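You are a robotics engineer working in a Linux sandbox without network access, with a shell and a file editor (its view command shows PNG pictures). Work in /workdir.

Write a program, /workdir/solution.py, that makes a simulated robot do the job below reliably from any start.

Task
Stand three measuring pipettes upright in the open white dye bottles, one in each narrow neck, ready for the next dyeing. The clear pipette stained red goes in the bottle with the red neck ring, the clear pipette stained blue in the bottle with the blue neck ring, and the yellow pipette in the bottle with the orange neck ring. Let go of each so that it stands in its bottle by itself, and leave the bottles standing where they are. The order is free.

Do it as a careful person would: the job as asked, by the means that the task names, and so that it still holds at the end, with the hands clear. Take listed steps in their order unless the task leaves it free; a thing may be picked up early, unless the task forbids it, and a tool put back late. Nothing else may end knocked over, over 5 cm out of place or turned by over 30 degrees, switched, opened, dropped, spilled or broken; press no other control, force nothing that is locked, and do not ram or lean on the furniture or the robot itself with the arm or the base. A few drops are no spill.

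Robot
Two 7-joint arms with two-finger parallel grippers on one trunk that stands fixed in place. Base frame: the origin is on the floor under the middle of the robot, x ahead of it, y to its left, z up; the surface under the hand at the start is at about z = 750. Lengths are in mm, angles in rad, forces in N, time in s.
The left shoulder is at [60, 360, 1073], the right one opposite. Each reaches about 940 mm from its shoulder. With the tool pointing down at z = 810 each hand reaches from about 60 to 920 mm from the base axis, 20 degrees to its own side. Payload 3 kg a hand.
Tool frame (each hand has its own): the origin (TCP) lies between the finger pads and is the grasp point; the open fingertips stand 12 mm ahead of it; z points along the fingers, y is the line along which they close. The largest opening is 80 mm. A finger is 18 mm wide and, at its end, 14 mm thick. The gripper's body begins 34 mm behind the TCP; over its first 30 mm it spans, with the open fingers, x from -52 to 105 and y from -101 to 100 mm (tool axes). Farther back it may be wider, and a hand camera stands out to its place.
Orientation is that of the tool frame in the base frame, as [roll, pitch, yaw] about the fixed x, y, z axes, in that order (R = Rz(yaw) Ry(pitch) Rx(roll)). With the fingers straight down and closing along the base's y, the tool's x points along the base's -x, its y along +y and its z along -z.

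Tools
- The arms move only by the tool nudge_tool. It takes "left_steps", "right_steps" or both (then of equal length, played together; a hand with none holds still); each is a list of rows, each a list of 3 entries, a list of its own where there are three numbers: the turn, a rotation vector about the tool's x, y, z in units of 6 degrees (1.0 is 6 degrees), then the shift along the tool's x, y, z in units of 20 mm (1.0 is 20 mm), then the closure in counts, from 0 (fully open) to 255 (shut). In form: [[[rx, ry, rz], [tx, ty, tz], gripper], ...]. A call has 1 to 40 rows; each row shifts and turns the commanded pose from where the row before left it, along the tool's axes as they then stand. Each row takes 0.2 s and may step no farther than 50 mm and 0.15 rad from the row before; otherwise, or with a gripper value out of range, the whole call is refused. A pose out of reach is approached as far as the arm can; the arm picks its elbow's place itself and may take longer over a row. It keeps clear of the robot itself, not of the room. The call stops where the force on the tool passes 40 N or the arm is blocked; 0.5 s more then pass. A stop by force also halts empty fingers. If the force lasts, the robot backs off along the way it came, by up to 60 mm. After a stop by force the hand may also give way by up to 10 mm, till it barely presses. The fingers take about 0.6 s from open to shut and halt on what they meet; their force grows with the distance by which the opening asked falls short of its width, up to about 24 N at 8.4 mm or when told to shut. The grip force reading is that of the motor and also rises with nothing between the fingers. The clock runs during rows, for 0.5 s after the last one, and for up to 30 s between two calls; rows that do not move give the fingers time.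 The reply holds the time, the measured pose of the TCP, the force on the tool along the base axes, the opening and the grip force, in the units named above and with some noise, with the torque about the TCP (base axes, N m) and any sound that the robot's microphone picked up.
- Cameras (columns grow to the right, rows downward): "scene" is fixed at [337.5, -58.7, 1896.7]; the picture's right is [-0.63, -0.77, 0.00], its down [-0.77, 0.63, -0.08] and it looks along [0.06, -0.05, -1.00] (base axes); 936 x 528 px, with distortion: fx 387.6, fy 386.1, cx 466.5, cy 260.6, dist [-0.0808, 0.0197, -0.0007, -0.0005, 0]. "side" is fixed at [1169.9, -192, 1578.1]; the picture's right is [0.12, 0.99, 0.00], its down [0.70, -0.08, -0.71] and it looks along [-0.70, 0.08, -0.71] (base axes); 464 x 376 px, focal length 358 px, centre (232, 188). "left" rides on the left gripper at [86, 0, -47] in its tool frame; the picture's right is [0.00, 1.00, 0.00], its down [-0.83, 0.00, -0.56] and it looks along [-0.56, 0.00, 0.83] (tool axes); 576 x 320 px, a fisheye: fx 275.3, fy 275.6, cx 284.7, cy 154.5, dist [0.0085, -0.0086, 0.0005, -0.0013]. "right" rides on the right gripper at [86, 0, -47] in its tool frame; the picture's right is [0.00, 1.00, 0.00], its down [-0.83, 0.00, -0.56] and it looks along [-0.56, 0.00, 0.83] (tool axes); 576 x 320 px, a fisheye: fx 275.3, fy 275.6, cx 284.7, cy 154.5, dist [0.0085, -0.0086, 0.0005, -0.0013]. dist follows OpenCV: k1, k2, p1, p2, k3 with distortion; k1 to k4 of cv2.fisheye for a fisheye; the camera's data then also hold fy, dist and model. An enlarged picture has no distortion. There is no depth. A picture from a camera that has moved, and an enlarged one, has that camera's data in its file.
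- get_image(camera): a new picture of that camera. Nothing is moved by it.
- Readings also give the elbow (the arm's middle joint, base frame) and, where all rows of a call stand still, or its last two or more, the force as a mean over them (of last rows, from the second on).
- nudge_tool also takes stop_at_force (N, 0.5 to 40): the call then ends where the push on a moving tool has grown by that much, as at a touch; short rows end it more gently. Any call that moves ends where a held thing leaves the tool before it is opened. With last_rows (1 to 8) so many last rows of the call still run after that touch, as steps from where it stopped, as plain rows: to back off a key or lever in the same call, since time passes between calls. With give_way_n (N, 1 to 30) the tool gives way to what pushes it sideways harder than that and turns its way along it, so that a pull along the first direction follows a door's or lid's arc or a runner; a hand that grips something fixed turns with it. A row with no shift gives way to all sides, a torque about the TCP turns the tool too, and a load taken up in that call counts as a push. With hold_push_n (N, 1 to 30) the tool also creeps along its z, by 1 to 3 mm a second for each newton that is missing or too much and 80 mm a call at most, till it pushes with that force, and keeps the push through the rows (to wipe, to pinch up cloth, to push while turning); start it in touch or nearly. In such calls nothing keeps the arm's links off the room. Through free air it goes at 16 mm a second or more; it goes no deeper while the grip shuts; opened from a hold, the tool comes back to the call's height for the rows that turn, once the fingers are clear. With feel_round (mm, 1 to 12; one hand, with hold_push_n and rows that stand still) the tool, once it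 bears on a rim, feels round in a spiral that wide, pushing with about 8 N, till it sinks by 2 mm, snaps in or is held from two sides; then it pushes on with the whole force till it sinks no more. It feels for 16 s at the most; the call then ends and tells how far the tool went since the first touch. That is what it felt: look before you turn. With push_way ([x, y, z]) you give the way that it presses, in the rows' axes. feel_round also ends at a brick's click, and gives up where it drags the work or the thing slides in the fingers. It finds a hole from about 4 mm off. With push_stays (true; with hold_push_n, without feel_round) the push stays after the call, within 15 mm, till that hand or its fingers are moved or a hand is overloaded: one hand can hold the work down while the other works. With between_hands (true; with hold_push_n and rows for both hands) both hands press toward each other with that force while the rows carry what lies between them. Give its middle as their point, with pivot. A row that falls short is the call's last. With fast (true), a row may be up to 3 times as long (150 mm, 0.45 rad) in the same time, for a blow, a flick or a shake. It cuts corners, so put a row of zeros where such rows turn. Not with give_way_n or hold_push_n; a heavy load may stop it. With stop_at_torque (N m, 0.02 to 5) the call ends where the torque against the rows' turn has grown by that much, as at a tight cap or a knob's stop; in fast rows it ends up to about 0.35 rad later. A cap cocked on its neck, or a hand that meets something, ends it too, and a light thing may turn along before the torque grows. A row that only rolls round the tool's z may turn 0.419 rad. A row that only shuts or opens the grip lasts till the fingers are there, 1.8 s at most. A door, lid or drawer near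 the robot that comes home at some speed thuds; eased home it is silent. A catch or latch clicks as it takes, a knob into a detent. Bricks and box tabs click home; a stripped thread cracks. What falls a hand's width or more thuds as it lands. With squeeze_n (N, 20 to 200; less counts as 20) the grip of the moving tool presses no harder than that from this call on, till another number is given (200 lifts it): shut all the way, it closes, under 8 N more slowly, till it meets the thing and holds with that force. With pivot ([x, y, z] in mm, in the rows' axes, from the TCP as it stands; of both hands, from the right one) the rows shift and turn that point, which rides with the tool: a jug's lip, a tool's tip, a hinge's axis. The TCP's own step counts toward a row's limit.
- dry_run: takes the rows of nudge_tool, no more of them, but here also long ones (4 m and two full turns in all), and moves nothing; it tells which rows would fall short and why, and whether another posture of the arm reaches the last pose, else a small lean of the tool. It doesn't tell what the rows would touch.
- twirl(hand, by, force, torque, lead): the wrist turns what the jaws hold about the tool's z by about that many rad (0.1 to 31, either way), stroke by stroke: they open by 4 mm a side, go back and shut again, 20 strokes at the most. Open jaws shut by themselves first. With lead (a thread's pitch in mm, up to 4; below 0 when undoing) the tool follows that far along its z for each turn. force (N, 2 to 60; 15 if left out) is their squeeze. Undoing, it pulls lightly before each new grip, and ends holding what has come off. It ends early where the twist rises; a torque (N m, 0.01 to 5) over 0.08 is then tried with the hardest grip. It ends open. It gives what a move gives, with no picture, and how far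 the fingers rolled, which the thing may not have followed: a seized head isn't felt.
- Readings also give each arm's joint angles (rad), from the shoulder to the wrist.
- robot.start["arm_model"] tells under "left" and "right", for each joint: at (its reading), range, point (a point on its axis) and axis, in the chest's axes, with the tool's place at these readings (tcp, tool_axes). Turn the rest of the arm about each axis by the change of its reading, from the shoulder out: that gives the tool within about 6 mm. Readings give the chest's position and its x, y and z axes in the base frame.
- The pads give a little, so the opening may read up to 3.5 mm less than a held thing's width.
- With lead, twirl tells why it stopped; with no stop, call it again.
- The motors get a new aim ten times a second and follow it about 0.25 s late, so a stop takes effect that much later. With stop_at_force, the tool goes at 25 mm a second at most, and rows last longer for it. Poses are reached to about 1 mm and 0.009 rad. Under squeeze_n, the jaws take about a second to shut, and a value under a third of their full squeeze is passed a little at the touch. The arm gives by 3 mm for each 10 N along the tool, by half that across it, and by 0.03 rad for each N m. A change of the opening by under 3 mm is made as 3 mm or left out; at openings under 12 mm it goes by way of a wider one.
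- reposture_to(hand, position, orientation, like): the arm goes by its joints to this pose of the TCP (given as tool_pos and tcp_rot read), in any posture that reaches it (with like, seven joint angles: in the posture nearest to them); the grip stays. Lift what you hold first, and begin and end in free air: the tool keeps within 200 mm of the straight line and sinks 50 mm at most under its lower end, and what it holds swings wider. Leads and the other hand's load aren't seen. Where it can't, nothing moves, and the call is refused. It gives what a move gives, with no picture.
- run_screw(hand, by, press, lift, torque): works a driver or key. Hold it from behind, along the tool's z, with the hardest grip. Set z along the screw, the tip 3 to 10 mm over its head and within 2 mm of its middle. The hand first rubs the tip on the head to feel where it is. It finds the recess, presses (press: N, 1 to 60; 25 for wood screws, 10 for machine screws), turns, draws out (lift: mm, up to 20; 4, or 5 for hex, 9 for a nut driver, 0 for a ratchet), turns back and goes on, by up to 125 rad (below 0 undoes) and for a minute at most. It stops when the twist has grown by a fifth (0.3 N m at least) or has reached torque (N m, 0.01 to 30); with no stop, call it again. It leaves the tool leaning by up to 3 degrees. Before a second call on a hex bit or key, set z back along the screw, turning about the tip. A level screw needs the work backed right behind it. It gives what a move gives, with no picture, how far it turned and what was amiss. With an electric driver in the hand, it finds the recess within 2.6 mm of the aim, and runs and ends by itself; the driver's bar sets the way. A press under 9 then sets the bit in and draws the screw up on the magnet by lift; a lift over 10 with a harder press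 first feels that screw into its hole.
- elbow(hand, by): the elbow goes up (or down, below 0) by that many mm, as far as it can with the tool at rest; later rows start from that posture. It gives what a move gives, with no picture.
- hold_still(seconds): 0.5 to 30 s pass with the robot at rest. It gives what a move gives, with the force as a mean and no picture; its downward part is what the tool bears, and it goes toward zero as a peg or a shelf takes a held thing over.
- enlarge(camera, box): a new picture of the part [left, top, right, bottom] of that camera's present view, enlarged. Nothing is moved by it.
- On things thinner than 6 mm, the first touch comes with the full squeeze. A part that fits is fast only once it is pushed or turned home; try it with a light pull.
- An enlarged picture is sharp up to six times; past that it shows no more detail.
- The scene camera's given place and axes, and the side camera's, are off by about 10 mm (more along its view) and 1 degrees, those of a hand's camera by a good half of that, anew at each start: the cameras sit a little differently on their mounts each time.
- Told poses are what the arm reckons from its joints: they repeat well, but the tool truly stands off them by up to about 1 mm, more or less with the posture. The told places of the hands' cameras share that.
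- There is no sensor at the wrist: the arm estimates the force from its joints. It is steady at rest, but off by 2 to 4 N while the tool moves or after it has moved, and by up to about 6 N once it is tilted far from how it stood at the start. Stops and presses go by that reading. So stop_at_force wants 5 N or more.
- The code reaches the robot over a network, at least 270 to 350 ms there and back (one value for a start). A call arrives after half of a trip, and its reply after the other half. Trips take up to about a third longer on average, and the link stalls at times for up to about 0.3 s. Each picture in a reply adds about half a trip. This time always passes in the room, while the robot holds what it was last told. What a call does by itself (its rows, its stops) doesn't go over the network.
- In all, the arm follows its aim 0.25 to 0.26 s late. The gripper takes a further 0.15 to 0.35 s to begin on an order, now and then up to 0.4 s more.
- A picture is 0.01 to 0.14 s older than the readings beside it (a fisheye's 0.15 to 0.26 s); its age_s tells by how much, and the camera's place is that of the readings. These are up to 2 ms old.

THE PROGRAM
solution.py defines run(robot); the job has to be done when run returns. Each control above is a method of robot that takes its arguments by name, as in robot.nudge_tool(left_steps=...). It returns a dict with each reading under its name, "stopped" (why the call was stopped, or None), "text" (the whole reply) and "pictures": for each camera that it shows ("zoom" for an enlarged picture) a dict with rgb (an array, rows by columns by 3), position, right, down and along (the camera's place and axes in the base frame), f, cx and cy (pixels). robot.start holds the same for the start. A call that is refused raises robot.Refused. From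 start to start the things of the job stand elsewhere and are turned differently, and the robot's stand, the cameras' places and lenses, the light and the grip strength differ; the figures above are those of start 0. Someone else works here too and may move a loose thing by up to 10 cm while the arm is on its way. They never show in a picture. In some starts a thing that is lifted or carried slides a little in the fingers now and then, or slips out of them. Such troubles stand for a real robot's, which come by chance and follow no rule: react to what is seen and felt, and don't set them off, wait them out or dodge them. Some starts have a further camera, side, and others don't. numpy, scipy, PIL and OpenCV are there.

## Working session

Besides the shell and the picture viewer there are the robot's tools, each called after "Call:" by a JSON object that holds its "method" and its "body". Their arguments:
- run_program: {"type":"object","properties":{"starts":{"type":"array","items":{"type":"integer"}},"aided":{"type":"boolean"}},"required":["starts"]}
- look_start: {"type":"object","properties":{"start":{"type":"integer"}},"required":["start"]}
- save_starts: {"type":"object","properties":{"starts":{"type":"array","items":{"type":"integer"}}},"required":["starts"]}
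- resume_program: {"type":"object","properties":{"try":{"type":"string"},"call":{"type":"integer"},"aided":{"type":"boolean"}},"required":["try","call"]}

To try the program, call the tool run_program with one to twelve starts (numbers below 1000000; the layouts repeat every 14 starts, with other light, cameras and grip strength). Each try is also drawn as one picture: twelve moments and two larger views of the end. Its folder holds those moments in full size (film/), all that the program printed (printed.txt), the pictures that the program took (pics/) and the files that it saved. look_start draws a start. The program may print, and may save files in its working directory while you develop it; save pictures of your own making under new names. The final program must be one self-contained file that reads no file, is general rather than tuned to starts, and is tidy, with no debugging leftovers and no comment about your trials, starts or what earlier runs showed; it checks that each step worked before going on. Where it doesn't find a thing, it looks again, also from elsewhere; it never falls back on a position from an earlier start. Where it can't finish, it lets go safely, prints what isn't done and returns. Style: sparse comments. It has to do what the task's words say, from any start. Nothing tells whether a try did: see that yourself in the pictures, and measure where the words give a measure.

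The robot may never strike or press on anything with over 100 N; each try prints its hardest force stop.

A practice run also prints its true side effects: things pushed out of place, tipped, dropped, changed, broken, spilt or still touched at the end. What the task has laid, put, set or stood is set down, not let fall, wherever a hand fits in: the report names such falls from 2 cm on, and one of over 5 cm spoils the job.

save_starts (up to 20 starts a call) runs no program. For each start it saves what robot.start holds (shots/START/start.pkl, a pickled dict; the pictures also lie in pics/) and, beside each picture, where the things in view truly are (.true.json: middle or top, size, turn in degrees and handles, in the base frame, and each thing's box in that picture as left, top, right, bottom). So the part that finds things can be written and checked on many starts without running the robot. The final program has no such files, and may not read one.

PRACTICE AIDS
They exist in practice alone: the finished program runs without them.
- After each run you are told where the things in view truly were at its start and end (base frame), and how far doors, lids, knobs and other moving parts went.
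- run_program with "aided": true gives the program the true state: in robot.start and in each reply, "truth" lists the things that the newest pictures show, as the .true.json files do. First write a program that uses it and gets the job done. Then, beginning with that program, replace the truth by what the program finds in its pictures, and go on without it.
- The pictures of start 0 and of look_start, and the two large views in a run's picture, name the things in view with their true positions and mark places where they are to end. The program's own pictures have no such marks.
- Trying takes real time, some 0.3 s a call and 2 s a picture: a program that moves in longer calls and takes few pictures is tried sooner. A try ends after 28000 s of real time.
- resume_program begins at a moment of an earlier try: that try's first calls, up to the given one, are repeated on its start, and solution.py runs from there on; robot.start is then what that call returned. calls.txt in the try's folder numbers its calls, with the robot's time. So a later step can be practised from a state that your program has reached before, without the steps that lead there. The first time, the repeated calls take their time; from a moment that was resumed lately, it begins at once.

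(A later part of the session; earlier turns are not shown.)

Call:
{"method": "run_program", "body": {"starts": [5,2,6,12,9], "aided": true}}

```text
start 5: the program ran to its end; ended at 84 s after 54 calls; force stops 0; side effects: none; picture: runs/009_start5/film.png
truly, at the start (base frame, mm): red-stained pipette middle [707.0, -49.0, 801.0], turned 154.0 degrees; dye bottle middle [390.0, 50.0, 808.0], turned 90.0 degrees; blue-stained pipette middle [822.0, -236.0, 800.0], turned 93.0 degrees; dye bottle middle [340.0, -100.0, 808.0], turned 90.0 degrees; yellow pipette middle [315.0, 48.0, 755.0], turned -92.0 degrees; dye bottle middle [370.0, 170.0, 808.0], turned 90.0 degrees; orange-flecked dough ball middle [575.0, -318.0, 774.0], turned 90.0 degrees; blue-patched dough ball middle [622.0, -301.0, 775.0], turned 90.0 degrees; plastic bowl middle [510.0, -360.0, 780.0], turned 90.0 degrees; orange-dotted dough ball middle [555.0, -230.0, 774.0], turned 90.0 degrees; dented dough ball middle [580.0, -429.0, 776.0], turned 90.0 degrees; split dough ball middle [621.0, -169.0, 774.0], turned 90.0 degrees; blue-striped dough ball middle [726.0, -341.0, 775.0], turned 90.0 degrees; flat-sided dough ball middle [596.0, -485.0, 773.0], turned 90.0 degrees; plastic bowl middle [485.0, 250.0, 777.0], turned 90.0 degrees; plain dough ball middle [655.0, -482.0, 775.0], turned 90.0 degrees
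truly, at the end (base frame, mm): red-stained pipette middle [707.0, -49.0, 801.0], turned 154.0 degrees; dye bottle middle [390.0, 50.0, 808.0], turned 90.0 degrees; blue-stained pipette middle [822.0, -236.0, 800.0], turned 93.0 degrees; dye bottle middle [340.0, -100.0, 808.0], turned 90.0 degrees; yellow pipette middle [315.0, 48.0, 755.0], turned -92.0 degrees; dye bottle middle [370.0, 170.0, 808.0], turned 90.0 degrees; blue-stained pipette bulb middle [815.0, -182.0, 800.0], slid to -0.0 (shut 0.0, open 6.0); purple-spotted dough ball middle [825.0, -221.0, 775.0], turned 90.0 degrees; red-blotched dough ball middle [880.0, -183.0, 774.0], turned 90.0 degrees; all-blue dough ball middle [774.0, -233.0, 775.0], turned 90.0 degrees; red-edged dough ball middle [907.0, -140.0, 774.0], turned 90.0 degrees; blue-crossed dough ball middle [911.0, -220.0, 776.0], turned 90.0 degrees; red-striped dough ball middle [815.0, -72.0, 774.0], turned 90.0 degrees; plain dough ball middle [943.0, -169.0, 775.0], turned 90.0 degrees; orange and pink dough ball middle [721.0, -131.0, 775.0], turned 90.0 degrees; speckled dough ball middle [769.0, -286.0, 775.0], turned 90.0 degrees
truly, parts that move: spray bottle trigger turns from 0 (shut) to 20 (open) degrees: -0 at the start, -0 to -0 on the way, -0 at the end; red-stained pipette bulb slides from 0 (shut) to 6 (open) mm: -0 at the start, -0 to -0 on the way, -0 at the end; yellow pipette bulb slides from 0 (shut) to 6 (open) mm: -0 at the start, -0 to -0 on the way, -0 at the end; blue-stained pipette bulb slides from 0 (shut) to 6 (open) mm: -0 at the start, -0 to -0 on the way, -0 at the end; green pipette bulb slides from 0 (shut) to 6 (open) mm: -0 at the start, -0 to -0 on the way, -0 at the end

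start 2: the program ran to its end; ended at 86 s after 50 calls; force stops 0; side effects: none; picture: runs/009_start2/film.png
truly, at the start (base frame, mm): red-stained pipette middle [757.0, 2.0, 801.0], turned 154.0 degrees; dye bottle middle [440.0, 100.0, 808.0], turned 90.0 degrees; blue-stained pipette middle [872.0, -185.0, 800.0], turned 93.0 degrees; dye bottle middle [390.0, -50.0, 808.0], turned 90.0 degrees; yellow pipette middle [579.0, 213.0, 755.0], turned -177.0 degrees; dye bottle middle [420.0, 220.0, 808.0], turned 90.0 degrees; orange-dotted dough ball middle [605.0, -180.0, 774.0], turned 90.0 degrees; plastic bowl middle [535.0, 300.0, 777.0], turned 90.0 degrees; split dough ball middle [671.0, -119.0, 774.0], turned 90.0 degrees; green pipette middle [637.0, 318.0, 755.0], turned 101.0 degrees; orange-flecked dough ball middle [625.0, -268.0, 774.0], turned 90.0 degrees; blue-patched dough ball middle [672.0, -251.0, 775.0], turned 90.0 degrees; plastic bowl middle [560.0, -310.0, 780.0], turned 90.0 degrees; orange and pink dough ball middle [771.0, -80.0, 775.0], turned 90.0 degrees; plastic bowl middle [525.0, 455.0, 777.0], turned 90.0 degrees; lid middle [370.0, 500.0, 861.0], turned 84.0 degrees
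truly, at the end (base frame, mm): red-stained pipette middle [757.0, 2.0, 801.0], turned 154.0 degrees; dye bottle middle [440.0, 100.0, 808.0], turned 90.0 degrees; blue-stained pipette middle [872.0, -185.0, 800.0], turned 93.0 degrees; dye bottle middle [390.0, -50.0, 808.0], turned 90.0 degrees; yellow pipette middle [579.0, 213.0, 755.0], turned -177.0 degrees; dye bottle middle [420.0, 220.0, 808.0], turned 90.0 degrees; blue-stained pipette bulb middle [865.0, -132.0, 800.0], slid to -0.0 (shut 0.0, open 6.0); teal-spotted dough ball middle [870.0, -257.0, 775.0], turned 90.0 degrees; plain dough ball middle [922.0, -247.0, 776.0], turned 90.0 degrees; speckled dough ball middle [820.0, -236.0, 775.0], turned 90.0 degrees; purple-spotted dough ball middle [875.0, -171.0, 775.0], turned 90.0 degrees; blue-capped dough ball middle [828.0, -286.0, 773.0], turned 90.0 degrees; flat-topped dough ball middle [868.0, -313.0, 774.0], turned 90.0 degrees; all-blue dough ball middle [824.0, -182.0, 775.0], turned 90.0 degrees; black play tray middle [823.0, -219.0, 773.0], turned 90.0 degrees; cracked dough ball middle [976.0, -256.0, 775.0], turned 90.0 degrees
truly, parts that move: spray bottle trigger turns from 0 (shut) to 20 (open) degrees: -0 at the start, -0 to -0 on the way, -0 at the end; red-stained pipette bulb slides from 0 (shut) to 6 (open) mm: -0 at the start, -0 to -0 on the way, -0 at the end; blue-stained pipette bulb slides from 0 (shut) to 6 (open) mm: -0 at the start, -0 to -0 on the way, -0 at the end; yellow pipette bulb slides from 0 (shut) to 6 (open) mm: -0 at the start, -0 to -0 on the way, -0 at the end; green pipette bulb slides from 0 (shut) to 6 (open) mm: -0 at the start, -0 to -0 on the way, -0 at the end
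fail red-stained pipette 225 the right arm has no room for that pose
fail blue-stained pipette 315 the right arm has no room for that pose

start 6: the program ran to its end; ended at 85 s after 51 calls; force stops 0; side effects: none; picture: runs/009_start6/film.png
truly, at the start (base frame, mm): red-stained pipette middle [757.0, 51.0, 801.0], turned 154.0 degrees; dye bottle middle [440.0, 150.0, 808.0], turned 90.0 degrees; blue-stained pipette middle [872.0, -136.0, 800.0], turned 93.0 degrees; dye bottle middle [390.0, 0.0, 808.0], turned 90.0 degrees; yellow pipette middle [365.0, 161.0, 755.0], turned 111.0 degrees; dye bottle middle [420.0, 270.0, 808.0], turned 90.0 degrees; orange-dotted dough ball middle [605.0, -130.0, 774.0], turned 90.0 degrees; orange-flecked dough ball middle [625.0, -218.0, 774.0], turned 90.0 degrees; plastic bowl middle [535.0, 350.0, 777.0], turned 90.0 degrees; plastic bowl middle [560.0, -260.0, 780.0], turned 90.0 degrees; blue-patched dough ball middle [672.0, -201.0, 775.0], turned 90.0 degrees; split dough ball middle [671.0, -69.0, 774.0], turned 90.0 degrees; yellow pipette bulb middle [342.0, 210.0, 757.0], slid to -0.0 (shut 0.0, open 6.0); dented dough ball middle [630.0, -329.0, 776.0], turned 90.0 degrees; scrap of dried leaf middle [408.0, -168.0, 752.0], turned 90.0 degrees; dark dried chickpea middle [413.0, -252.0, 753.0], turned 90.0 degrees
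truly, at the end (base frame, mm): red-stained pipette middle [757.0, 51.0, 801.0], turned 154.0 degrees; dye bottle middle [440.0, 150.0, 808.0], turned 90.0 degrees; blue-stained pipette middle [872.0, -136.0, 800.0], turned 93.0 degrees; dye bottle middle [390.0, 0.0, 808.0], turned 90.0 degrees; yellow pipette middle [365.0, 161.0, 755.0], turned 111.0 degrees; dye bottle middle [420.0, 270.0, 808.0], turned 90.0 degrees; teal-spotted dough ball middle [870.0, -207.0, 775.0], turned 90.0 degrees; plain dough ball middle [922.0, -197.0, 776.0], turned 90.0 degrees; flat-topped dough ball middle [868.0, -263.0, 774.0], turned 90.0 degrees; blue-capped dough ball middle [828.0, -236.0, 773.0], turned 90.0 degrees; speckled dough ball middle [819.0, -186.0, 775.0], turned 90.0 degrees; blue-stained pipette bulb middle [865.0, -82.0, 800.0], slid to -0.0 (shut 0.0, open 6.0); cracked dough ball middle [976.0, -206.0, 775.0], turned 90.0 degrees; purple-spotted dough ball middle [875.0, -121.0, 775.0], turned 90.0 degrees; plain dough ball middle [973.0, -261.0, 775.0], turned 90.0 degrees; black play tray middle [823.0, -170.0, 773.0], turned 90.0 degrees
truly, parts that move: yellow pipette bulb slides from 0 (shut) to 6 (open) mm: -0 at the start, -0 to -0 on the way, -0 at the end; spray bottle trigger turns from 0 (shut) to 20 (open) degrees: -0 at the start, -0 to -0 on the way, -0 at the end; red-stained pipette bulb slides from 0 (shut) to 6 (open) mm: -0 at the start, -0 to -0 on the way, -0 at the end; blue-stained pipette bulb slides from 0 (shut) to 6 (open) mm: -0 at the start, -0 to -0 on the way, -0 at the end; green pipette bulb slides from 0 (shut) to 6 (open) mm: -0 at the start, -0 to -0 on the way, -0 at the end
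fail red-stained pipette 225 the right arm has no room for that pose
fail blue-stained pipette 315 the right arm has no room for that pose

start 12: the program ran to its end; ended at 81 s after 50 calls; force stops 0; side effects: none; picture: runs/009_start12/film.png
truly, at the start (base frame, mm): red-stained pipette middle [757.0, 2.0, 801.0], turned 154.0 degrees; dye bottle middle [440.0, 100.0, 808.0], turned 90.0 degrees; blue-stained pipette middle [872.0, -185.0, 800.0], turned 93.0 degrees; dye bottle middle [390.0, -50.0, 808.0], turned 90.0 degrees; yellow pipette middle [332.0, 179.0, 755.0], turned -82.0 degrees; dye bottle middle [420.0, 220.0, 808.0], turned 90.0 degrees; orange-dotted dough ball middle [605.0, -180.0, 774.0], turned 90.0 degrees; split dough ball middle [671.0, -119.0, 774.0], turned 90.0 degrees; orange-flecked dough ball middle [625.0, -268.0, 774.0], turned 90.0 degrees; blue-patched dough ball middle [672.0, -251.0, 775.0], turned 90.0 degrees; plastic bowl middle [535.0, 300.0, 777.0], turned 90.0 degrees; plastic bowl middle [560.0, -310.0, 780.0], turned 90.0 degrees; orange and pink dough ball middle [771.0, -80.0, 775.0], turned 90.0 degrees; all-blue dough ball middle [824.0, -182.0, 775.0], turned 90.0 degrees; blue-striped dough ball middle [776.0, -290.0, 775.0], turned 90.0 degrees; lid middle [370.0, 500.0, 861.0], turned 84.0 degrees
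truly, at the end (base frame, mm): red-stained pipette middle [757.0, 2.0, 801.0], turned 154.0 degrees; dye bottle middle [440.0, 100.0, 808.0], turned 90.0 degrees; blue-stained pipette middle [872.0, -185.0, 800.0], turned 93.0 degrees; dye bottle middle [390.0, -50.0, 808.0], turned 90.0 degrees; yellow pipette middle [332.0, 179.0, 755.0], turned -82.0 degrees; dye bottle middle [420.0, 220.0, 808.0], turned 90.0 degrees; blue-stained pipette bulb middle [865.0, -132.0, 800.0], slid to -0.0 (shut 0.0, open 6.0); teal-spotted dough ball middle [870.0, -257.0, 775.0], turned 90.0 degrees; plain dough ball middle [922.0, -247.0, 776.0], turned 90.0 degrees; speckled dough ball middle [820.0, -236.0, 775.0], turned 90.0 degrees; purple-spotted dough ball middle [875.0, -171.0, 775.0], turned 90.0 degrees; blue-capped dough ball middle [828.0, -286.0, 773.0], turned 90.0 degrees; flat-topped dough ball middle [868.0, -313.0, 774.0], turned 90.0 degrees; all-blue dough ball middle [824.0, -182.0, 775.0], turned 90.0 degrees; black play tray middle [823.0, -219.0, 773.0], turned 90.0 degrees; cracked dough ball middle [976.0, -256.0, 775.0], turned 90.0 degrees
truly, parts that move: spray bottle trigger turns from 0 (shut) to 20 (open) degrees: -0 at the start, -0 to -0 on the way, -0 at the end; yellow pipette bulb slides from 0 (shut) to 6 (open) mm: -0 at the start, -0 to -0 on the way, -0 at the end; red-stained pipette bulb slides from 0 (shut) to 6 (open) mm: -0 at the start, -0 to -0 on the way, -0 at the end; blue-stained pipette bulb slides from 0 (shut) to 6 (open) mm: -0 at the start, -0 to -0 on the way, -0 at the end; green pipette bulb slides from 0 (shut) to 6 (open) mm: -0 at the start, -0 to -0 on the way, -0 at the end
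fail red-stained pipette 225 the right arm has no room for that pose
fail blue-stained pipette 315 the right arm has no room for that pose

start 9: the program ran to its end; ended at 87 s after 54 calls; force stops 0; side effects: none; picture: runs/009_start9/film.png
truly, at the start (base frame, mm): red-stained pipette middle [707.0, 2.0, 801.0], turned 154.0 degrees; dye bottle middle [390.0, 100.0, 808.0], turned 90.0 degrees; blue-stained pipette middle [822.0, -185.0, 800.0], turned 93.0 degrees; dye bottle middle [340.0, -50.0, 808.0], turned 90.0 degrees; yellow pipette middle [312.0, 117.0, 755.0], turned -79.0 degrees; dye bottle middle [370.0, 220.0, 808.0], turned 90.0 degrees; blue-patched dough ball middle [622.0, -251.0, 775.0], turned 90.0 degrees; orange-dotted dough ball middle [555.0, -180.0, 774.0], turned 90.0 degrees; orange-flecked dough ball middle [575.0, -268.0, 774.0], turned 90.0 degrees; split dough ball middle [621.0, -119.0, 774.0], turned 90.0 degrees; blue-striped dough ball middle [726.0, -290.0, 775.0], turned 90.0 degrees; plastic bowl middle [510.0, -310.0, 780.0], turned 90.0 degrees; speckled dough ball middle [770.0, -236.0, 775.0], turned 90.0 degrees; all-blue dough ball middle [774.0, -182.0, 775.0], turned 90.0 degrees; orange and pink dough ball middle [721.0, -80.0, 775.0], turned 90.0 degrees; dented dough ball middle [580.0, -379.0, 776.0], turned 90.0 degrees
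truly, at the end (base frame, mm): red-stained pipette middle [707.0, 2.0, 801.0], turned 154.0 degrees; dye bottle middle [390.0, 100.0, 808.0], turned 90.0 degrees; blue-stained pipette middle [822.0, -185.0, 800.0], turned 93.0 degrees; dye bottle middle [340.0, -50.0, 808.0], turned 90.0 degrees; yellow pipette middle [312.0, 117.0, 755.0], turned -79.0 degrees; dye bottle middle [370.0, 220.0, 808.0], turned 90.0 degrees; blue-stained pipette bulb middle [815.0, -132.0, 800.0], slid to -0.0 (shut 0.0, open 6.0); purple-spotted dough ball middle [825.0, -171.0, 775.0], turned 90.0 degrees; red-blotched dough ball middle [880.0, -132.0, 774.0], turned 90.0 degrees; all-blue dough ball middle [774.0, -182.0, 775.0], turned 90.0 degrees; red-edged dough ball middle [907.0, -90.0, 774.0], turned 90.0 degrees; blue-crossed dough ball middle [911.0, -170.0, 776.0], turned 90.0 degrees; red-striped dough ball middle [815.0, -22.0, 774.0], turned 90.0 degrees; orange and pink dough ball middle [721.0, -80.0, 775.0], turned 90.0 degrees; plain dough ball middle [943.0, -118.0, 775.0], turned 90.0 degrees; speckled dough ball middle [770.0, -236.0, 775.0], turned 90.0 degrees
truly, parts that move: spray bottle trigger turns from 0 (shut) to 20 (open) degrees: -0 at the start, -0 to -0 on the way, -0 at the end; yellow pipette bulb slides from 0 (shut) to 6 (open) mm: -0 at the start, -0 to -0 on the way, -0 at the end; red-stained pipette bulb slides from 0 (shut) to 6 (open) mm: -0 at the start, -0 to -0 on the way, -0 at the end; blue-stained pipette bulb slides from 0 (shut) to 6 (open) mm: -0 at the start, -0 to -0 on the way, -0 at the end; green pipette bulb slides from 0 (shut) to 6 (open) mm: -0 at the start, -0 to -0 on the way, -0 at the end
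```

```bash
cd /workdir && ls && wc -l src/*.py && cat src/10_base.py src/20_body.py
```

```text
dev_collect.py
explib.py
kin.py
mont.py
ortho.py
pics
runs
shots
solution.py
src
start0
summ.py
v
   87 src/10_base.py
  149 src/20_body.py
  107 src/30_view.py
   49 src/50_terrain.py
  147 src/60_motion.py
  539 total
"""Stand the red, blue and yellow pipettes in their dye bottles. Lengths in mm, angles in rad."""
import itertools

import cv2
import numpy as np
from scipy import ndimage, optimize
from scipy.spatial.transform import Rotation

SIDES = ("left", "right")
OTHER = {"left": "right", "right": "left"}
UP = np.array([0.0, 0.0, 1.0])
TABLE = 750.0
rad = np.radians

# Pipette: radius against the place along its axis, from the tip (-74) to the bulb's end (74).
PROFILE = np.array([(-74, 1.0), (-66, 1.6), (-56, 2.9), (-48, 3.5), (-42, 3.75), (29, 3.75), (33, 5.0),
                    (36, 6.1), (40, 6.5), (66, 6.5), (70, 5.6), (73, 3.4), (74, 1.2)])
HALF = 74.0
BULB_FROM = 34.0

# Bottle: radii, and depths under its rim.
BOTTLE_HEIGHT, BOTTLE_DEPTH = 116.0, 112.0
BORE, NECK, RING, BODY = 10.6, 12.0, 15.0, 21.5
RING_DROP = 17.0

SQUEEZE = 20


class Setback(Exception):
    """A step did not work out; the caller looks again and plans anew."""


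def unit(v):
    v = np.asarray(v, float)
    return v / np.maximum(np.linalg.norm(v, axis=-1, keepdims=True), 1e-9)


def turn(vector):
    return Rotation.from_rotvec(vector).as_matrix()


def turn_between(a, b):
    normal = np.cross(a, b)
    return turn(unit(normal) * np.arctan2(np.linalg.norm(normal), np.dot(a, b)))


def heading(azimuth, elevation=0.0):
    azimuth, elevation = np.broadcast_arrays(azimuth, elevation)
    return np.stack([np.cos(azimuth) * np.cos(elevation), np.sin(azimuth) * np.cos(elevation),
                     np.sin(elevation)], -1)


def across(axis):
    """Two unit vectors square to the axis, the first of them level."""
    first = unit(np.cross(UP if abs(axis[2]) < 0.95 else [1.0, 0.0, 0.0], axis))
    return first, np.cross(axis, first)


def grid(*ranges):
    return np.array(list(itertools.product(*ranges)), float)


def radius_at(u):
    return np.interp(u, *PROFILE.T)


class Rod:
    """A pipette's pose: its middle, and its axis from the tip to the bulb."""

    def __init__(self, middle, axis, score=0.0):
        self.middle, self.axis, self.score = np.asarray(middle, float), unit(axis), score

    def at(self, u):
        return self.middle + np.multiply.outer(u, self.axis)

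    def place_of(self, point):
        return (point - self.middle) @ self.axis

    def to_tool(self, p, R):
        return Rod(R.T @ (self.middle - p), R.T @ self.axis, self.score)

    def from_tool(self, p, R):
        return Rod(p + R @ self.middle, R @ self.axis, self.score)

    def distance(self, other):
        ends = np.array([-HALF, HALF])
        return np.linalg.norm(self.at(ends) - other.at(ends), axis=1).max()


# ---------------------------------------------------------------- the robot's body

def finger_boxes(opening):
    """Boxes are rows of (x0, x1, y0, y1, z0, z1) in the tool frame."""
    w = opening / 2
    one = np.array([(-9, 9, w, w + 14, -9, 12), (-10, 10, w + 6, w + 19, -12, -5),
                    (-11, 11, w + 7, w + 27, -34, -12)], float)
    return np.vstack([one, one[:, [0, 1, 3, 2, 4, 5]] * [1, 1, -1, -1, 1, 1]])


PALM_BOXES = np.array([(-21, 21, -102, 102, -108, -34), (-53, -21, -17, 17, -84, -34),
                       (72, 108, -17, 17, -88, -43), (21, 72, -7, 7, -98, -62),
                       (-55, 55, -100, 100, -145, -104), (-47, 47, -47, 47, -290, -145)], float)


def box_skin(boxes, step):
    points = []
    for box in boxes:
        ticks = [np.linspace(lo, hi, int(np.ceil((hi - lo) / step)) + 1) for lo, hi in box.reshape(3, 2)]
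        cloud = grid(*ticks)
        points.append(cloud[((cloud == box[0::2]) | (cloud == box[1::2])).any(1)])
    return np.vstack(points)


def box_distance(points, boxes):
    out = np.maximum(np.maximum(boxes[:, 0::2] - points[..., None, :], points[..., None, :] - boxes[:, 1::2]), 0)
    return np.linalg.norm(out, axis=-1).min(-1)


PALM_SKIN = np.vstack([box_skin(PALM_BOXES[:4], 9), box_skin(PALM_BOXES[4:], 30)])
HAND_BALLS = np.array([(0, y, -72, 44) for y in (-70, -25, 25, 70)] + [(0, y, -10, 26) for y in (-35, 0, 35)]
                      + [(88, 0, -65, 30), (0, -55, -120, 45), (0, 55, -120, 45)]
                      + [(0, 0, z, 52) for z in (-140, -190, -240)], float)


def place(p, R, points):
    """Tool-frame points in the base frame, for a batch of poses."""
    return p[:, None] + points @ R.transpose(0, 2, 1)


class Arm:
    def __init__(self, start, side):
        model = start["arm_model"][side]
        origin, axes = np.array(start["chest position"]), np.array(start["chest axes"])
        self.side = side
        self.zero = np.array(model["at"])
        self.low, self.high = np.array(model["range"]).T
        self.points = np.array(model["point"]) @ axes + origin
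        self.axes = unit(np.array(model["axis"]) @ axes)
        self.cross = np.array([np.cross(np.eye(3), a) for a in self.axes])
        self.tcp = np.array(model["tcp"]) @ axes + origin
        self.tool = Rotation.from_matrix((np.array(model["tool_axes"]) @ axes).T).as_matrix()
        self.shoulder = self.points[0]
        self.opening = 80.0
        self.load = None
        self.read(start)

    def read(self, reply):
        self.p = np.array(reply[self.side + "_tool_pos"], float)
        self.R = Rotation.from_euler("xyz", reply[self.side + "_tcp_rot"]).as_matrix()
        self.q = np.array(reply[self.side + "_joint angles"], float)
        self.width = reply[self.side + "_grip_width"]

    def forward(self, q):
        """Tool places and turns, and the joints' points and axes, for a batch of postures."""
        q = np.atleast_2d(q)
        R, t = np.tile(np.eye(3), (len(q), 1, 1)), np.zeros((len(q), 3))
        points, axes = [], []
        for i, K in enumerate(self.cross):
            points.append(R @ self.points[i] + t)
            axes.append(R @ self.axes[i])
            angle = (q[:, i] - self.zero[i])[:, None, None]
            R = R @ (np.eye(3) + np.sin(angle) * K + (1 - np.cos(angle)) * (K @ K))
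            t = points[-1] - R @ self.points[i]
        return R @ self.tcp + t, R @ self.tool, np.stack(points, 1), np.stack(axes, 1)

    def inverse(self, p, R, q, rounds=50, margin=0.12):
        """Damped least squares from the postures q; gives the postures and whether they arrived."""
        q = np.array(q, float)
        low, high = self.low + margin, self.high - margin
        low[3] = max(low[3], 0.62)
        q = np.clip(q, low, high)
        p, R = np.broadcast_to(p, (len(q), 3)), np.broadcast_to(R, (len(q), 3, 3))
        busy = np.arange(len(q))
        for _ in range(rounds):
            now, turned, points, axes = self.forward(q[busy])
            error = np.hstack([(p[busy] - now) / 300,
                               Rotation.from_matrix(R[busy] @ turned.transpose(0, 2, 1)).as_rotvec()])
            far = np.linalg.norm(error, axis=1) > 1.5e-3
            busy, error = busy[far], error[far]
            if not len(busy):
                break
            J = np.concatenate([np.cross(axes, now[:, None] - points) / 300, axes], 2)[far]
            pull = (J @ error[..., None])[..., 0]
            J = J * ~((q[busy] <= low) & (pull < 0) | (q[busy] >= high) & (pull > 0))[..., None]
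            step = (J @ np.linalg.solve(J.transpose(0, 2, 1) @ J + 1e-3 * np.eye(6), error[..., None]))[..., 0]
            step *= np.minimum(1, 0.4 / (np.abs(step).max(1, keepdims=True) + 1e-9))
            q[busy] = np.clip(q[busy] + step, low, high)
        arrived = np.ones(len(q), bool)
        arrived[busy] = False
        return q, arrived

    def seeds(self, p, R):
        """For each pose, a few elbow-up postures that roughly face it."""
        wrist = p - 200 * R[:, :, 2] - self.shoulder
        facing = np.arctan2(wrist[:, 1], wrist[:, 0]) * np.sign(self.axes[0, 2])
        q = np.zeros((len(p), 4, 7)) + [0, 0.1, 0, 2.0, 0, 1.0, 0]
        q[:, :, 0] = facing[:, None]
        q[:, :, 6] = [-2.9, -0.8, 1.3, 0]
        q[:, 3] = self.q
        return q

    def strain(self, q):
        """How awkward postures are: near a joint's end, stretched, or with the elbow swung out."""
        room = np.minimum(q - self.low, self.high - q)
        return ((np.maximum(0.5 - room, 0) ** 2).sum(1) * 8 + np.maximum(1.1 - q[:, 3], 0) ** 2 * 4
                + 0.25 * q[:, 2] ** 2 + 0.1 * q[:, 4] ** 2)

    def balls(self, q):
        """The arm and hand as spheres: centres for each posture, and radii."""
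        p, R, points, axes = self.forward(q)
        shoulder, upper, elbow, wrist, hinge = points[:, 0], points[:, 2], points[:, 3], points[:, 4], axes[:, 5]
        links = [(shoulder, 85), ((shoulder + upper) / 2, 70), (upper, 70), (elbow, 80),
                 (0.7 * elbow + 0.3 * wrist, 70), (0.45 * elbow + 0.55 * wrist, 75), (0.22 * elbow + 0.78 * wrist, 80),
                 (wrist - 55 * hinge, 62), (wrist + 55 * hinge, 62)]
        centres = np.concatenate([np.stack([c for c, _ in links], 1), place(p, R, HAND_BALLS[:, :3])], 1)
        return centres, np.concatenate([[r for _, r in links], HAND_BALLS[:, 3]])


LINK_BALLS = slice(0, 9)


def arms_gap(arm, q, other, other_q, hands=True):
    """The least gap between the two arms; without hands, the one between the two hands is left out."""
    (a, ra), (b, rb) = arm.balls(q), other.balls(other_q)
    gaps = np.linalg.norm(a[:, :, None] - b[:, None], axis=-1) - ra[:, None] - rb
    if not hands:
        gaps[:, LINK_BALLS.stop:, LINK_BALLS.stop:] = np.inf
    return gaps.min((1, 2))


def own_gap(arm, q):
    """The least gap between a hand and its own arm's base and upper arm."""
    centres, radii = arm.balls(q)
    base = np.concatenate([centres[:, :3], centres[:, :1] - [0, 0, 150], centres[:, :1] - [0, 0, 280]], 1)
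    gaps = np.linalg.norm(centres[:, LINK_BALLS.stop:, None] - base[:, None], axis=-1)
    return (gaps - radii[LINK_BALLS.stop:, None] - 80).min((1, 2))
```

```bash
cd /workdir && cat src/30_view.py src/50_terrain.py src/60_motion.py dev_collect.py
```

```text
# ---------------------------------------------------------------- pictures

class Camera:
    """A hand's camera: where it is told to sit, and the corrections found by calibration."""

    def __init__(self, shot, arm):
        self.lens = {key: shot[key] for key in ("f", "cx", "cy")}
        self.size = np.array(shot["rgb"].shape[1::-1])
        self.offset = arm.R.T @ (shot["position"] - arm.p)
        self.axes = arm.R.T @ np.column_stack([shot["right"], shot["down"], shot["along"]])
        self.axes = Rotation.from_matrix(self.axes).as_matrix()
        self.error = np.zeros(6)
        self.gains = np.ones(3)

    def box_round(self, arm, points, margin=0.0):
        """The square of the fisheye picture that holds these points."""
        d = (np.atleast_2d(points) - arm.p - arm.R @ self.offset) @ (arm.R @ self.axes)
        side = np.maximum(np.hypot(d[:, 0], d[:, 1]), 1e-6)
        pixels = d[:, :2] * (self.lens["f"] * np.arctan2(side, d[:, 2]) / side)[:, None]
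        pixels += [self.lens["cx"], self.lens["cy"]]
        half = np.ptp(pixels, axis=0).max() / 2 + margin * self.lens["f"] / np.linalg.norm(d, axis=1).mean()
        half = np.clip(half, 40, self.size[1] / 2 - 12)
        middle = np.clip((pixels.min(0) + pixels.max(0)) / 2, half, self.size - half - 1)
        return [int(v) for v in (*(middle - half), *(middle + half))]


class View:
    """An enlarged, and so undistorted, picture from a hand's camera."""

    def __init__(self, shot, camera, tool, opening):
        self.camera, self.raw = camera, shot["rgb"]
        self.f, self.centre = shot["f"], np.array([shot["cx"], shot["cy"]])
        self.told = np.array(shot["position"], float)
        self.told_axes = Rotation.from_matrix(
            np.column_stack([shot["right"], shot["down"], shot["along"]])).as_matrix()
        self.tool, self.opening = tool, opening
        self.settle()

    def settle(self):
        """Apply the camera's calibration."""
        self.position = self.told + self.told_axes @ self.camera.error[:3]
        self.axes = self.told_axes @ turn(self.camera.error[3:])
        self.rgb = (self.raw * self.camera.gains).astype(np.float32)
        self.fields = {}
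        self.seen = np.ones(self.raw.shape[:2], np.uint8)
        p, R = self.tool
        for box in finger_boxes(self.opening) + [-2, 2, 0, 2, 0, 2]:
            corners = self.project(p + grid(*box.reshape(3, 2)) @ R.T)
            cv2.fillConvexPoly(self.seen, cv2.convexHull(corners.astype(np.int32)), 0)

    def project(self, points):
        d = (points - self.position) @ self.axes
        return self.centre + self.f * d[..., :2] / np.maximum(d[..., 2:], 1.0)

    def rays(self, pixels):
        """Directions in the camera's own axes."""
        return unit(np.concatenate([(pixels - self.centre) / self.f, np.ones((len(pixels), 1))], 1))

    def pixel_size(self, point):
        return (point - self.position) @ self.axes[:, 2] / self.f

    def sample(self, image, points):
        return pick(image, self.project(points))

    def shows(self, points):
        return self.sample(self.seen, points) > 0

    def edges(self, blur):
        """The edge field, smoothed over that many pixels."""
        blur = round(2 * blur) / 2
        if blur not in self.fields:
            field = edge_field(self.rgb) if blur == 0 else cv2.GaussianBlur(self.edges(0), (0, 0), blur)
            self.fields[blur] = field * self.seen[..., None]
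        return self.fields[blur]

    def footprint(self, z):
        """The bounds (x0, y0, x1, y1) of what the picture shows of a level plane."""
        rays = self.rays(grid((0, self.raw.shape[1]), (0, self.raw.shape[0]))) @ self.axes.T
        corners = self.position + rays * ((z - self.position[2]) / np.minimum(rays[:, 2:], -0.5))
        return np.concatenate([corners[:, :2].min(0), corners[:, :2].max(0)])

    def flatten(self, image, bounds, z, cell):
        """The image as seen from above on a level plane; columns run along x and rows along y."""
        K = np.array([[self.f, 0, self.centre[0]], [0, self.f, self.centre[1]], [0, 0, 1]])
        plane = np.column_stack([[cell, 0, 0], [0, cell, 0], np.array([*bounds[:2], z]) - self.position])
        size = tuple(int(n) for n in (np.array(bounds[2:]) - bounds[:2]) / cell)
        return cv2.warpPerspective(image, K @ self.axes.T @ plane, size,
                                   flags=cv2.INTER_LINEAR | cv2.WARP_INVERSE_MAP)


def pick(image, pixels):
    """The image's values at these pixels; zero outside."""
    flat = pixels.reshape(-1, 2).astype(np.float32)
    padded = np.vstack([flat, np.zeros((-len(flat) % 1024, 2), np.float32)]).reshape(-1, 1024, 2)
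    values = cv2.remap(image, padded, None, cv2.INTER_LINEAR)
    return values.reshape(-1, *image.shape[2:])[:len(flat)].reshape(*pixels.shape[:-1], *image.shape[2:])


def edge_field(rgb):
    """For each pixel the doubled angle of the colour gradient, as a vector that saturates at length 1."""
    smooth = cv2.GaussianBlur(np.sqrt(rgb + 8) * 16, (0, 0), 0.9)
    gx, gy = (cv2.Sobel(smooth, cv2.CV_32F, *order, scale=1 / 8) for order in ((1, 0), (0, 1)))
    xx, yy, xy = (gx * gx).sum(-1), (gy * gy).sum(-1), (gx * gy).sum(-1)
    floor = max(8 * np.percentile((xx + yy)[xx + yy > 0], 30), 4.0)
    return (np.dstack([xx - yy, 2 * xy]) / (xx + yy + floor)[..., None]).astype(np.float32)


# ---------------------------------------------------------------- what stands on the table

class Terrain:
    """Heights over the table. What has not been measured counts as cluttered, more so far from the work."""

    CELL = 2.0
    ORIGIN = np.array([0.0, -900.0])
    SHAPE = (900, 650)

    def __init__(self):
        self.table = TABLE
        self.y, self.x = np.indices(self.SHAPE) * self.CELL + self.ORIGIN[::-1, None, None]
        self.measured = np.full(self.SHAPE, np.nan)
        self.bottles = {}
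        self.work = []
        self.spread = {}

    def changed(self):
        self.spread = {}

    def heights(self, reach):
        """The highest thing within that reach of each cell."""
        if reach not in self.spread:
            if reach == 0:
                self.spread[0] = self.compose().astype(np.float32)
            else:
                size = 2 * int(round(reach / self.CELL)) + 1
                disc = cv2.getStructuringElement(cv2.MORPH_ELLIPSE, (size, size))
                self.spread[reach] = cv2.dilate(self.heights(0), disc)
        return self.spread[reach]

    def compose(self):
        away = np.full(self.SHAPE, np.inf)
        for point in self.work + list(self.bottles.values()):
            away = np.minimum(away, np.hypot(self.x - point[0], self.y - point[1]))
        heights = self.table + np.interp(away, (130, 170, 240, 300), (60, 120, 120, 265))
        heights = np.where(np.isnan(self.measured), heights, self.measured)
        for rim in self.bottles.values():
            r = np.hypot(self.x - rim[0], self.y - rim[1])
            shape = rim[2] - np.interp(r, (NECK, NECK + 1, RING + 1, BODY + 1, BODY + 2), (0, 14, 16, 30, 500))
            heights = np.maximum(heights, shape)
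        return heights

    def clearance(self, points, reach):
        cells = np.rint((points[..., :2] - self.ORIGIN) / self.CELL).astype(int)
        cells = np.clip(cells, 0, np.array(self.SHAPE[::-1]) - 1)
        return points[..., 2] - self.heights(reach)[cells[..., 1], cells[..., 0]]


# ---------------------------------------------------------------- moving and looking

class Body:
    """Both arms with their cameras; every move is checked against the terrain and the other arm."""

    def __init__(self, robot):
        self.robot = robot
        self.arms = {side: Arm(robot.start, side) for side in SIDES}
        self.cameras = {side: Camera(robot.start["pictures"][side], self.arms[side]) for side in SIDES}
        self.terrain = Terrain()
        self.random = np.random.default_rng(0)

    def call(self, control, **arguments):
        try:
            reply = getattr(self.robot, control)(**arguments)
        except self.robot.Refused as refusal:
            raise Setback(f"{control} was refused: {refusal}") from None
        for arm in self.arms.values():
            arm.read(reply)
        return reply

    def nudge(self, arm, steps, **options):
        closure = int(round(255 * (1 - arm.opening / 80)))
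        rows = [[[float(v) for v in spin / rad(6)], [float(v) for v in shift / 20], closure] for spin, shift in steps]
        return self.call("nudge_tool", **{arm.side + "_steps": rows}, **options)

    def slide(self, arm, p, R=None, step=30.0, touch=None):
        """Move the tool in a straight line; says whether it got there."""
        R = arm.R if R is None else R
        spin, shift = Rotation.from_matrix(arm.R.T @ R).as_rotvec(), arm.R.T @ (p - arm.p)
        count = min(int(max(np.linalg.norm(shift) / step, np.linalg.norm(spin) / 0.1)) + 1, 40)
        steps = [(spin / count, turn(-spin * i / count) @ shift / count) for i in range(count)]
        reply = self.nudge(arm, steps, **({"stop_at_force": touch} if touch else {}))
        return not reply["stopped"] and np.linalg.norm(arm.p - p) < 4

    def grip(self, arm, opening):
        arm.opening = opening
        still = [(np.zeros(3), np.zeros(3))]
        self.nudge(arm, still * (6 if opening == 0 else 2), squeeze_n=SQUEEZE)

    def room(self, arm, q, other_q=None):
        """The least clearance that postures leave for a move through free air."""
        other = self.arms[OTHER[arm.side]]
        centres, radii = arm.balls(q)
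        links = self.terrain.clearance(centres[:, 3:], 50) - radii[3:]
        gaps = [links.min(1), own_gap(arm, q), arms_gap(arm, q, other, other.q if other_q is None else other_q) - 10]
        if arm.load is not None:
            p, R = arm.forward(q)[:2]
            points = place(p, R, arm.load.at(np.linspace(-HALF, HALF, 6)))
            centres, radii = other.balls(other.q if other_q is None else other_q)
            gaps += [self.terrain.clearance(points, 20).min(1),
                     (np.linalg.norm(points[:, :, None] - centres, axis=-1) - radii).min((1, 2))]
        if other.load is not None:
            p, R = other.forward(other.q if other_q is None else other_q)[:2]
            points = place(p, R, other.load.at(np.linspace(-HALF, HALF, 6)))
            centres, radii = arm.balls(q)
            gaps.append((np.linalg.norm(points[:, :, None] - centres[:, None], axis=-1) - radii).min((1, 2)))
        return np.min(gaps, axis=0)

    def postures(self, arm, p, R):
        """For each pose the most comfortable posture and its cost, infinite where there is none."""
        seeds = arm.seeds(p, R)
        count = seeds.shape[1]
        q, arrived = arm.inverse(np.repeat(p, count, 0), np.repeat(R, count, 0), seeds.reshape(-1, 7))
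        cost = np.where(arrived & (own_gap(arm, q) > 0), arm.strain(q) + 0.08 * np.abs(q - arm.q).sum(1), np.inf)
        best = cost.reshape(-1, count).argmin(1) + count * np.arange(len(p))
        return q[best], cost[best]

    def route(self, arm, goal):
        """Postures that lead to the goal by straight joint moves, or None."""
        start_room, goal_room = self.room(arm, np.array([arm.q, goal]))

        def free(a, b):
            q = np.linspace(a, b, int(np.abs(b - a).max() / 0.04) + 2)
            need = np.minimum(15.0, np.minimum(start_room - 3 + 60 * np.abs(q - arm.q).max(1),
                                               goal_room - 3 + 60 * np.abs(q - goal).max(1)))
            return (self.room(arm, q) >= need).all()

        if free(arm.q, goal):
            return [goal]
        share = self.random.uniform(0.1, 0.9, (300, 1))
        vias = share * arm.q + (1 - share) * goal + self.random.normal(0, 0.35, (300, 7)) - [0, 0.2, 0, 0, 0, 0, 0]
        vias = np.clip(vias, arm.low + 0.2, arm.high - 0.2)
        vias = vias[(self.room(arm, vias) > 30) & (vias[:, 3] > 0.8)]
        vias = vias[np.argsort(np.linalg.norm(vias - arm.q, axis=1) + np.linalg.norm(vias - goal, axis=1))][:60]
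        firsts = [via for via in vias if free(arm.q, via)]
        for via in firsts:
            if free(via, goal):
                return [via, goal]
        lasts = [via for via in vias if free(via, goal)]
        return next(([a, b, goal] for a in firsts[:8] for b in lasts[:8] if free(a, b)), None)

    def swing(self, arm, goal):
        """Go to a posture through free air, in legs short enough to stay near a straight line."""
        route = self.route(arm, goal)
        if route is None:
            raise Setback(f"the {arm.side} arm has no free way")
        for posture in route:
            start = arm.q
            for legs in range(1, 6):
                path = arm.forward(np.linspace(start, posture, 8 * legs + 1))[0]
                bows = [path[i:i + 9] - np.linspace(path[i], path[i + 8], 9) for i in range(0, 8 * legs, 8)]
                if np.linalg.norm(bows, axis=-1).max() < 100 and np.min(bows, (0, 1))[2] > -30:
                    break
            for q in np.linspace(start, posture, legs + 1)[1:]:
                p, R = arm.forward(q)[:2]
                reply = self.call("reposture_to", hand=arm.side, position=p[0].tolist(), like=q.tolist(),
                                  orientation=Rotation.from_matrix(R[0]).as_euler("xyz").tolist())
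                if reply["stopped"]:
                    raise Setback(f"the {arm.side} arm was stopped: {reply['stopped']}")

    def go(self, arm, p, R, extra=0.0):
        """Go to the cheapest of these poses that has room; gives its index."""
        q, cost = self.postures(arm, p, R)
        cost = np.where(self.room(arm, q) > 10, cost + extra, np.inf)
        for i in np.argsort(cost)[:5]:
            if np.isfinite(cost[i]) and self.route(arm, q[i]) is not None:
                self.swing(arm, q[i])
                return i
        raise Setback(f"the {arm.side} arm has no room for that pose")

    def park(self, arm):
        spots = arm.shoulder + grid((380, 450), (0, 80 * np.sign(arm.shoulder[1])), (150, 220))
        if np.linalg.norm(spots - arm.p, axis=1).min() > 20:
            self.go(arm, spots, np.tile(np.diag([-1.0, 1.0, -1.0]), (len(spots), 1, 1)), 0.2 * np.arange(len(spots)))

    def camera_poses(self, arm, target, eyes, spins):
        """Tool poses that put the camera at each eye, facing the target, for each spin about the line of sight."""
        camera = self.cameras[arm.side]
        eyes, spins = np.repeat(eyes, len(spins), 0), np.tile(spins, len(eyes))
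        along = unit(target - eyes)
        right = unit(np.cross(heading(spins) - 0.5 * along * [0, 0, 1], along))
        R = np.stack([right, np.cross(along, right), along], -1) @ turn([rad(-6), 0, 0]) @ camera.axes.T
        return eyes - R @ camera.offset, R

    def look_from(self, arm, target, eyes, extra=0.0, spins=rad(np.arange(0, 360, 30))):
        """Bring the camera to the cheapest of these eyes."""
        eyes = np.atleast_2d(eyes)
        p, R = self.camera_poses(arm, target, eyes, spins)
        self.go(arm, p, R, np.repeat(np.broadcast_to(extra, len(eyes)), len(spins)))

    def snap(self, arm, points, margin=0.0):
        camera = self.cameras[arm.side]
        reply = self.robot.enlarge(camera=arm.side, box=camera.box_round(arm, points, margin))
        return View(reply["pictures"]["zoom"], camera, (arm.p, arm.R), arm.width)

import pickle
def run(robot):
    b=Body(robot); L,Rr=b.arms['left'],b.arms['right']
    data={'start':robot.start,'survey':[],'close':{}}
    truth={}
    def note(r):
        for t in r.get('truth',[]): truth[(t['name'],tuple(t['centre']))]=t
    note(robot.start)
    _e=robot.enlarge
    class Wrap:
        def __getattr__(s,k): return getattr(robot,k)
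        def enlarge(s,**k):
            r=_e(**k); note(r); s.last=r['pictures']['zoom']; return r
    b.robot=Wrap()
    def rec(arm,v): return (arm.side,b.robot.last,v.tool,v.opening)
    b.park(L)
    for arm,sg in((Rr,-1),(L,1)):
        for tx,ty,az,tilt,spin in ((420,230,0,5,0),(430,20,90,15,60),(780,30,0,25,20),(780,290,0,25,-30),(600,170,180,25,120)):
            T=np.array([tx,sg*ty,770.]); a=rad(az)*-sg
            eye=T-440*heading(a,rad(tilt-90))
            try:
                b.look_from(arm,T,eye,spins=-sg*rad(spin+np.array([0,-15,15])))
            except Setback as e: print('fail',tx,ty,e); continue
            v=b.snap(arm,T,230); data['survey'].append(rec(arm,v))
        b.park(arm)
    b.terrain.work=[np.array(k[1]) for k in truth if k[0].endswith('pipette') and 'green' not in k[0] or k[0]=='dye bottle' and k[1][1]<300]; b.terrain.changed()
    for name,arm in(('yellow pipette',L),('red-stained pipette',Rr),('blue-stained pipette',Rr)):
        t=[t for k,t in truth.items() if k[0]==name][-1]; T=np.array(t['centre']); data['close'][name]=[]
        b.park(b.arms[OTHER[arm.side]])
        for az,tilt in((0,0),(45,22),(135,22),(225,22),(315,22)):
            eyes=[T+d*heading(rad(t['yaw']+az),rad(90-tilt)) for d in (310,350,400)]
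            try: b.look_from(arm,T,eyes,extra=np.array([0,1,2.]))
            except Setback as e: print('fail',name,az,e); continue
            data['close'][name].append(rec(arm,b.snap(arm,T,150)))
    data['truth']=list(truth.values())
    pickle.dump(data,open('data.pkl','wb'))
```

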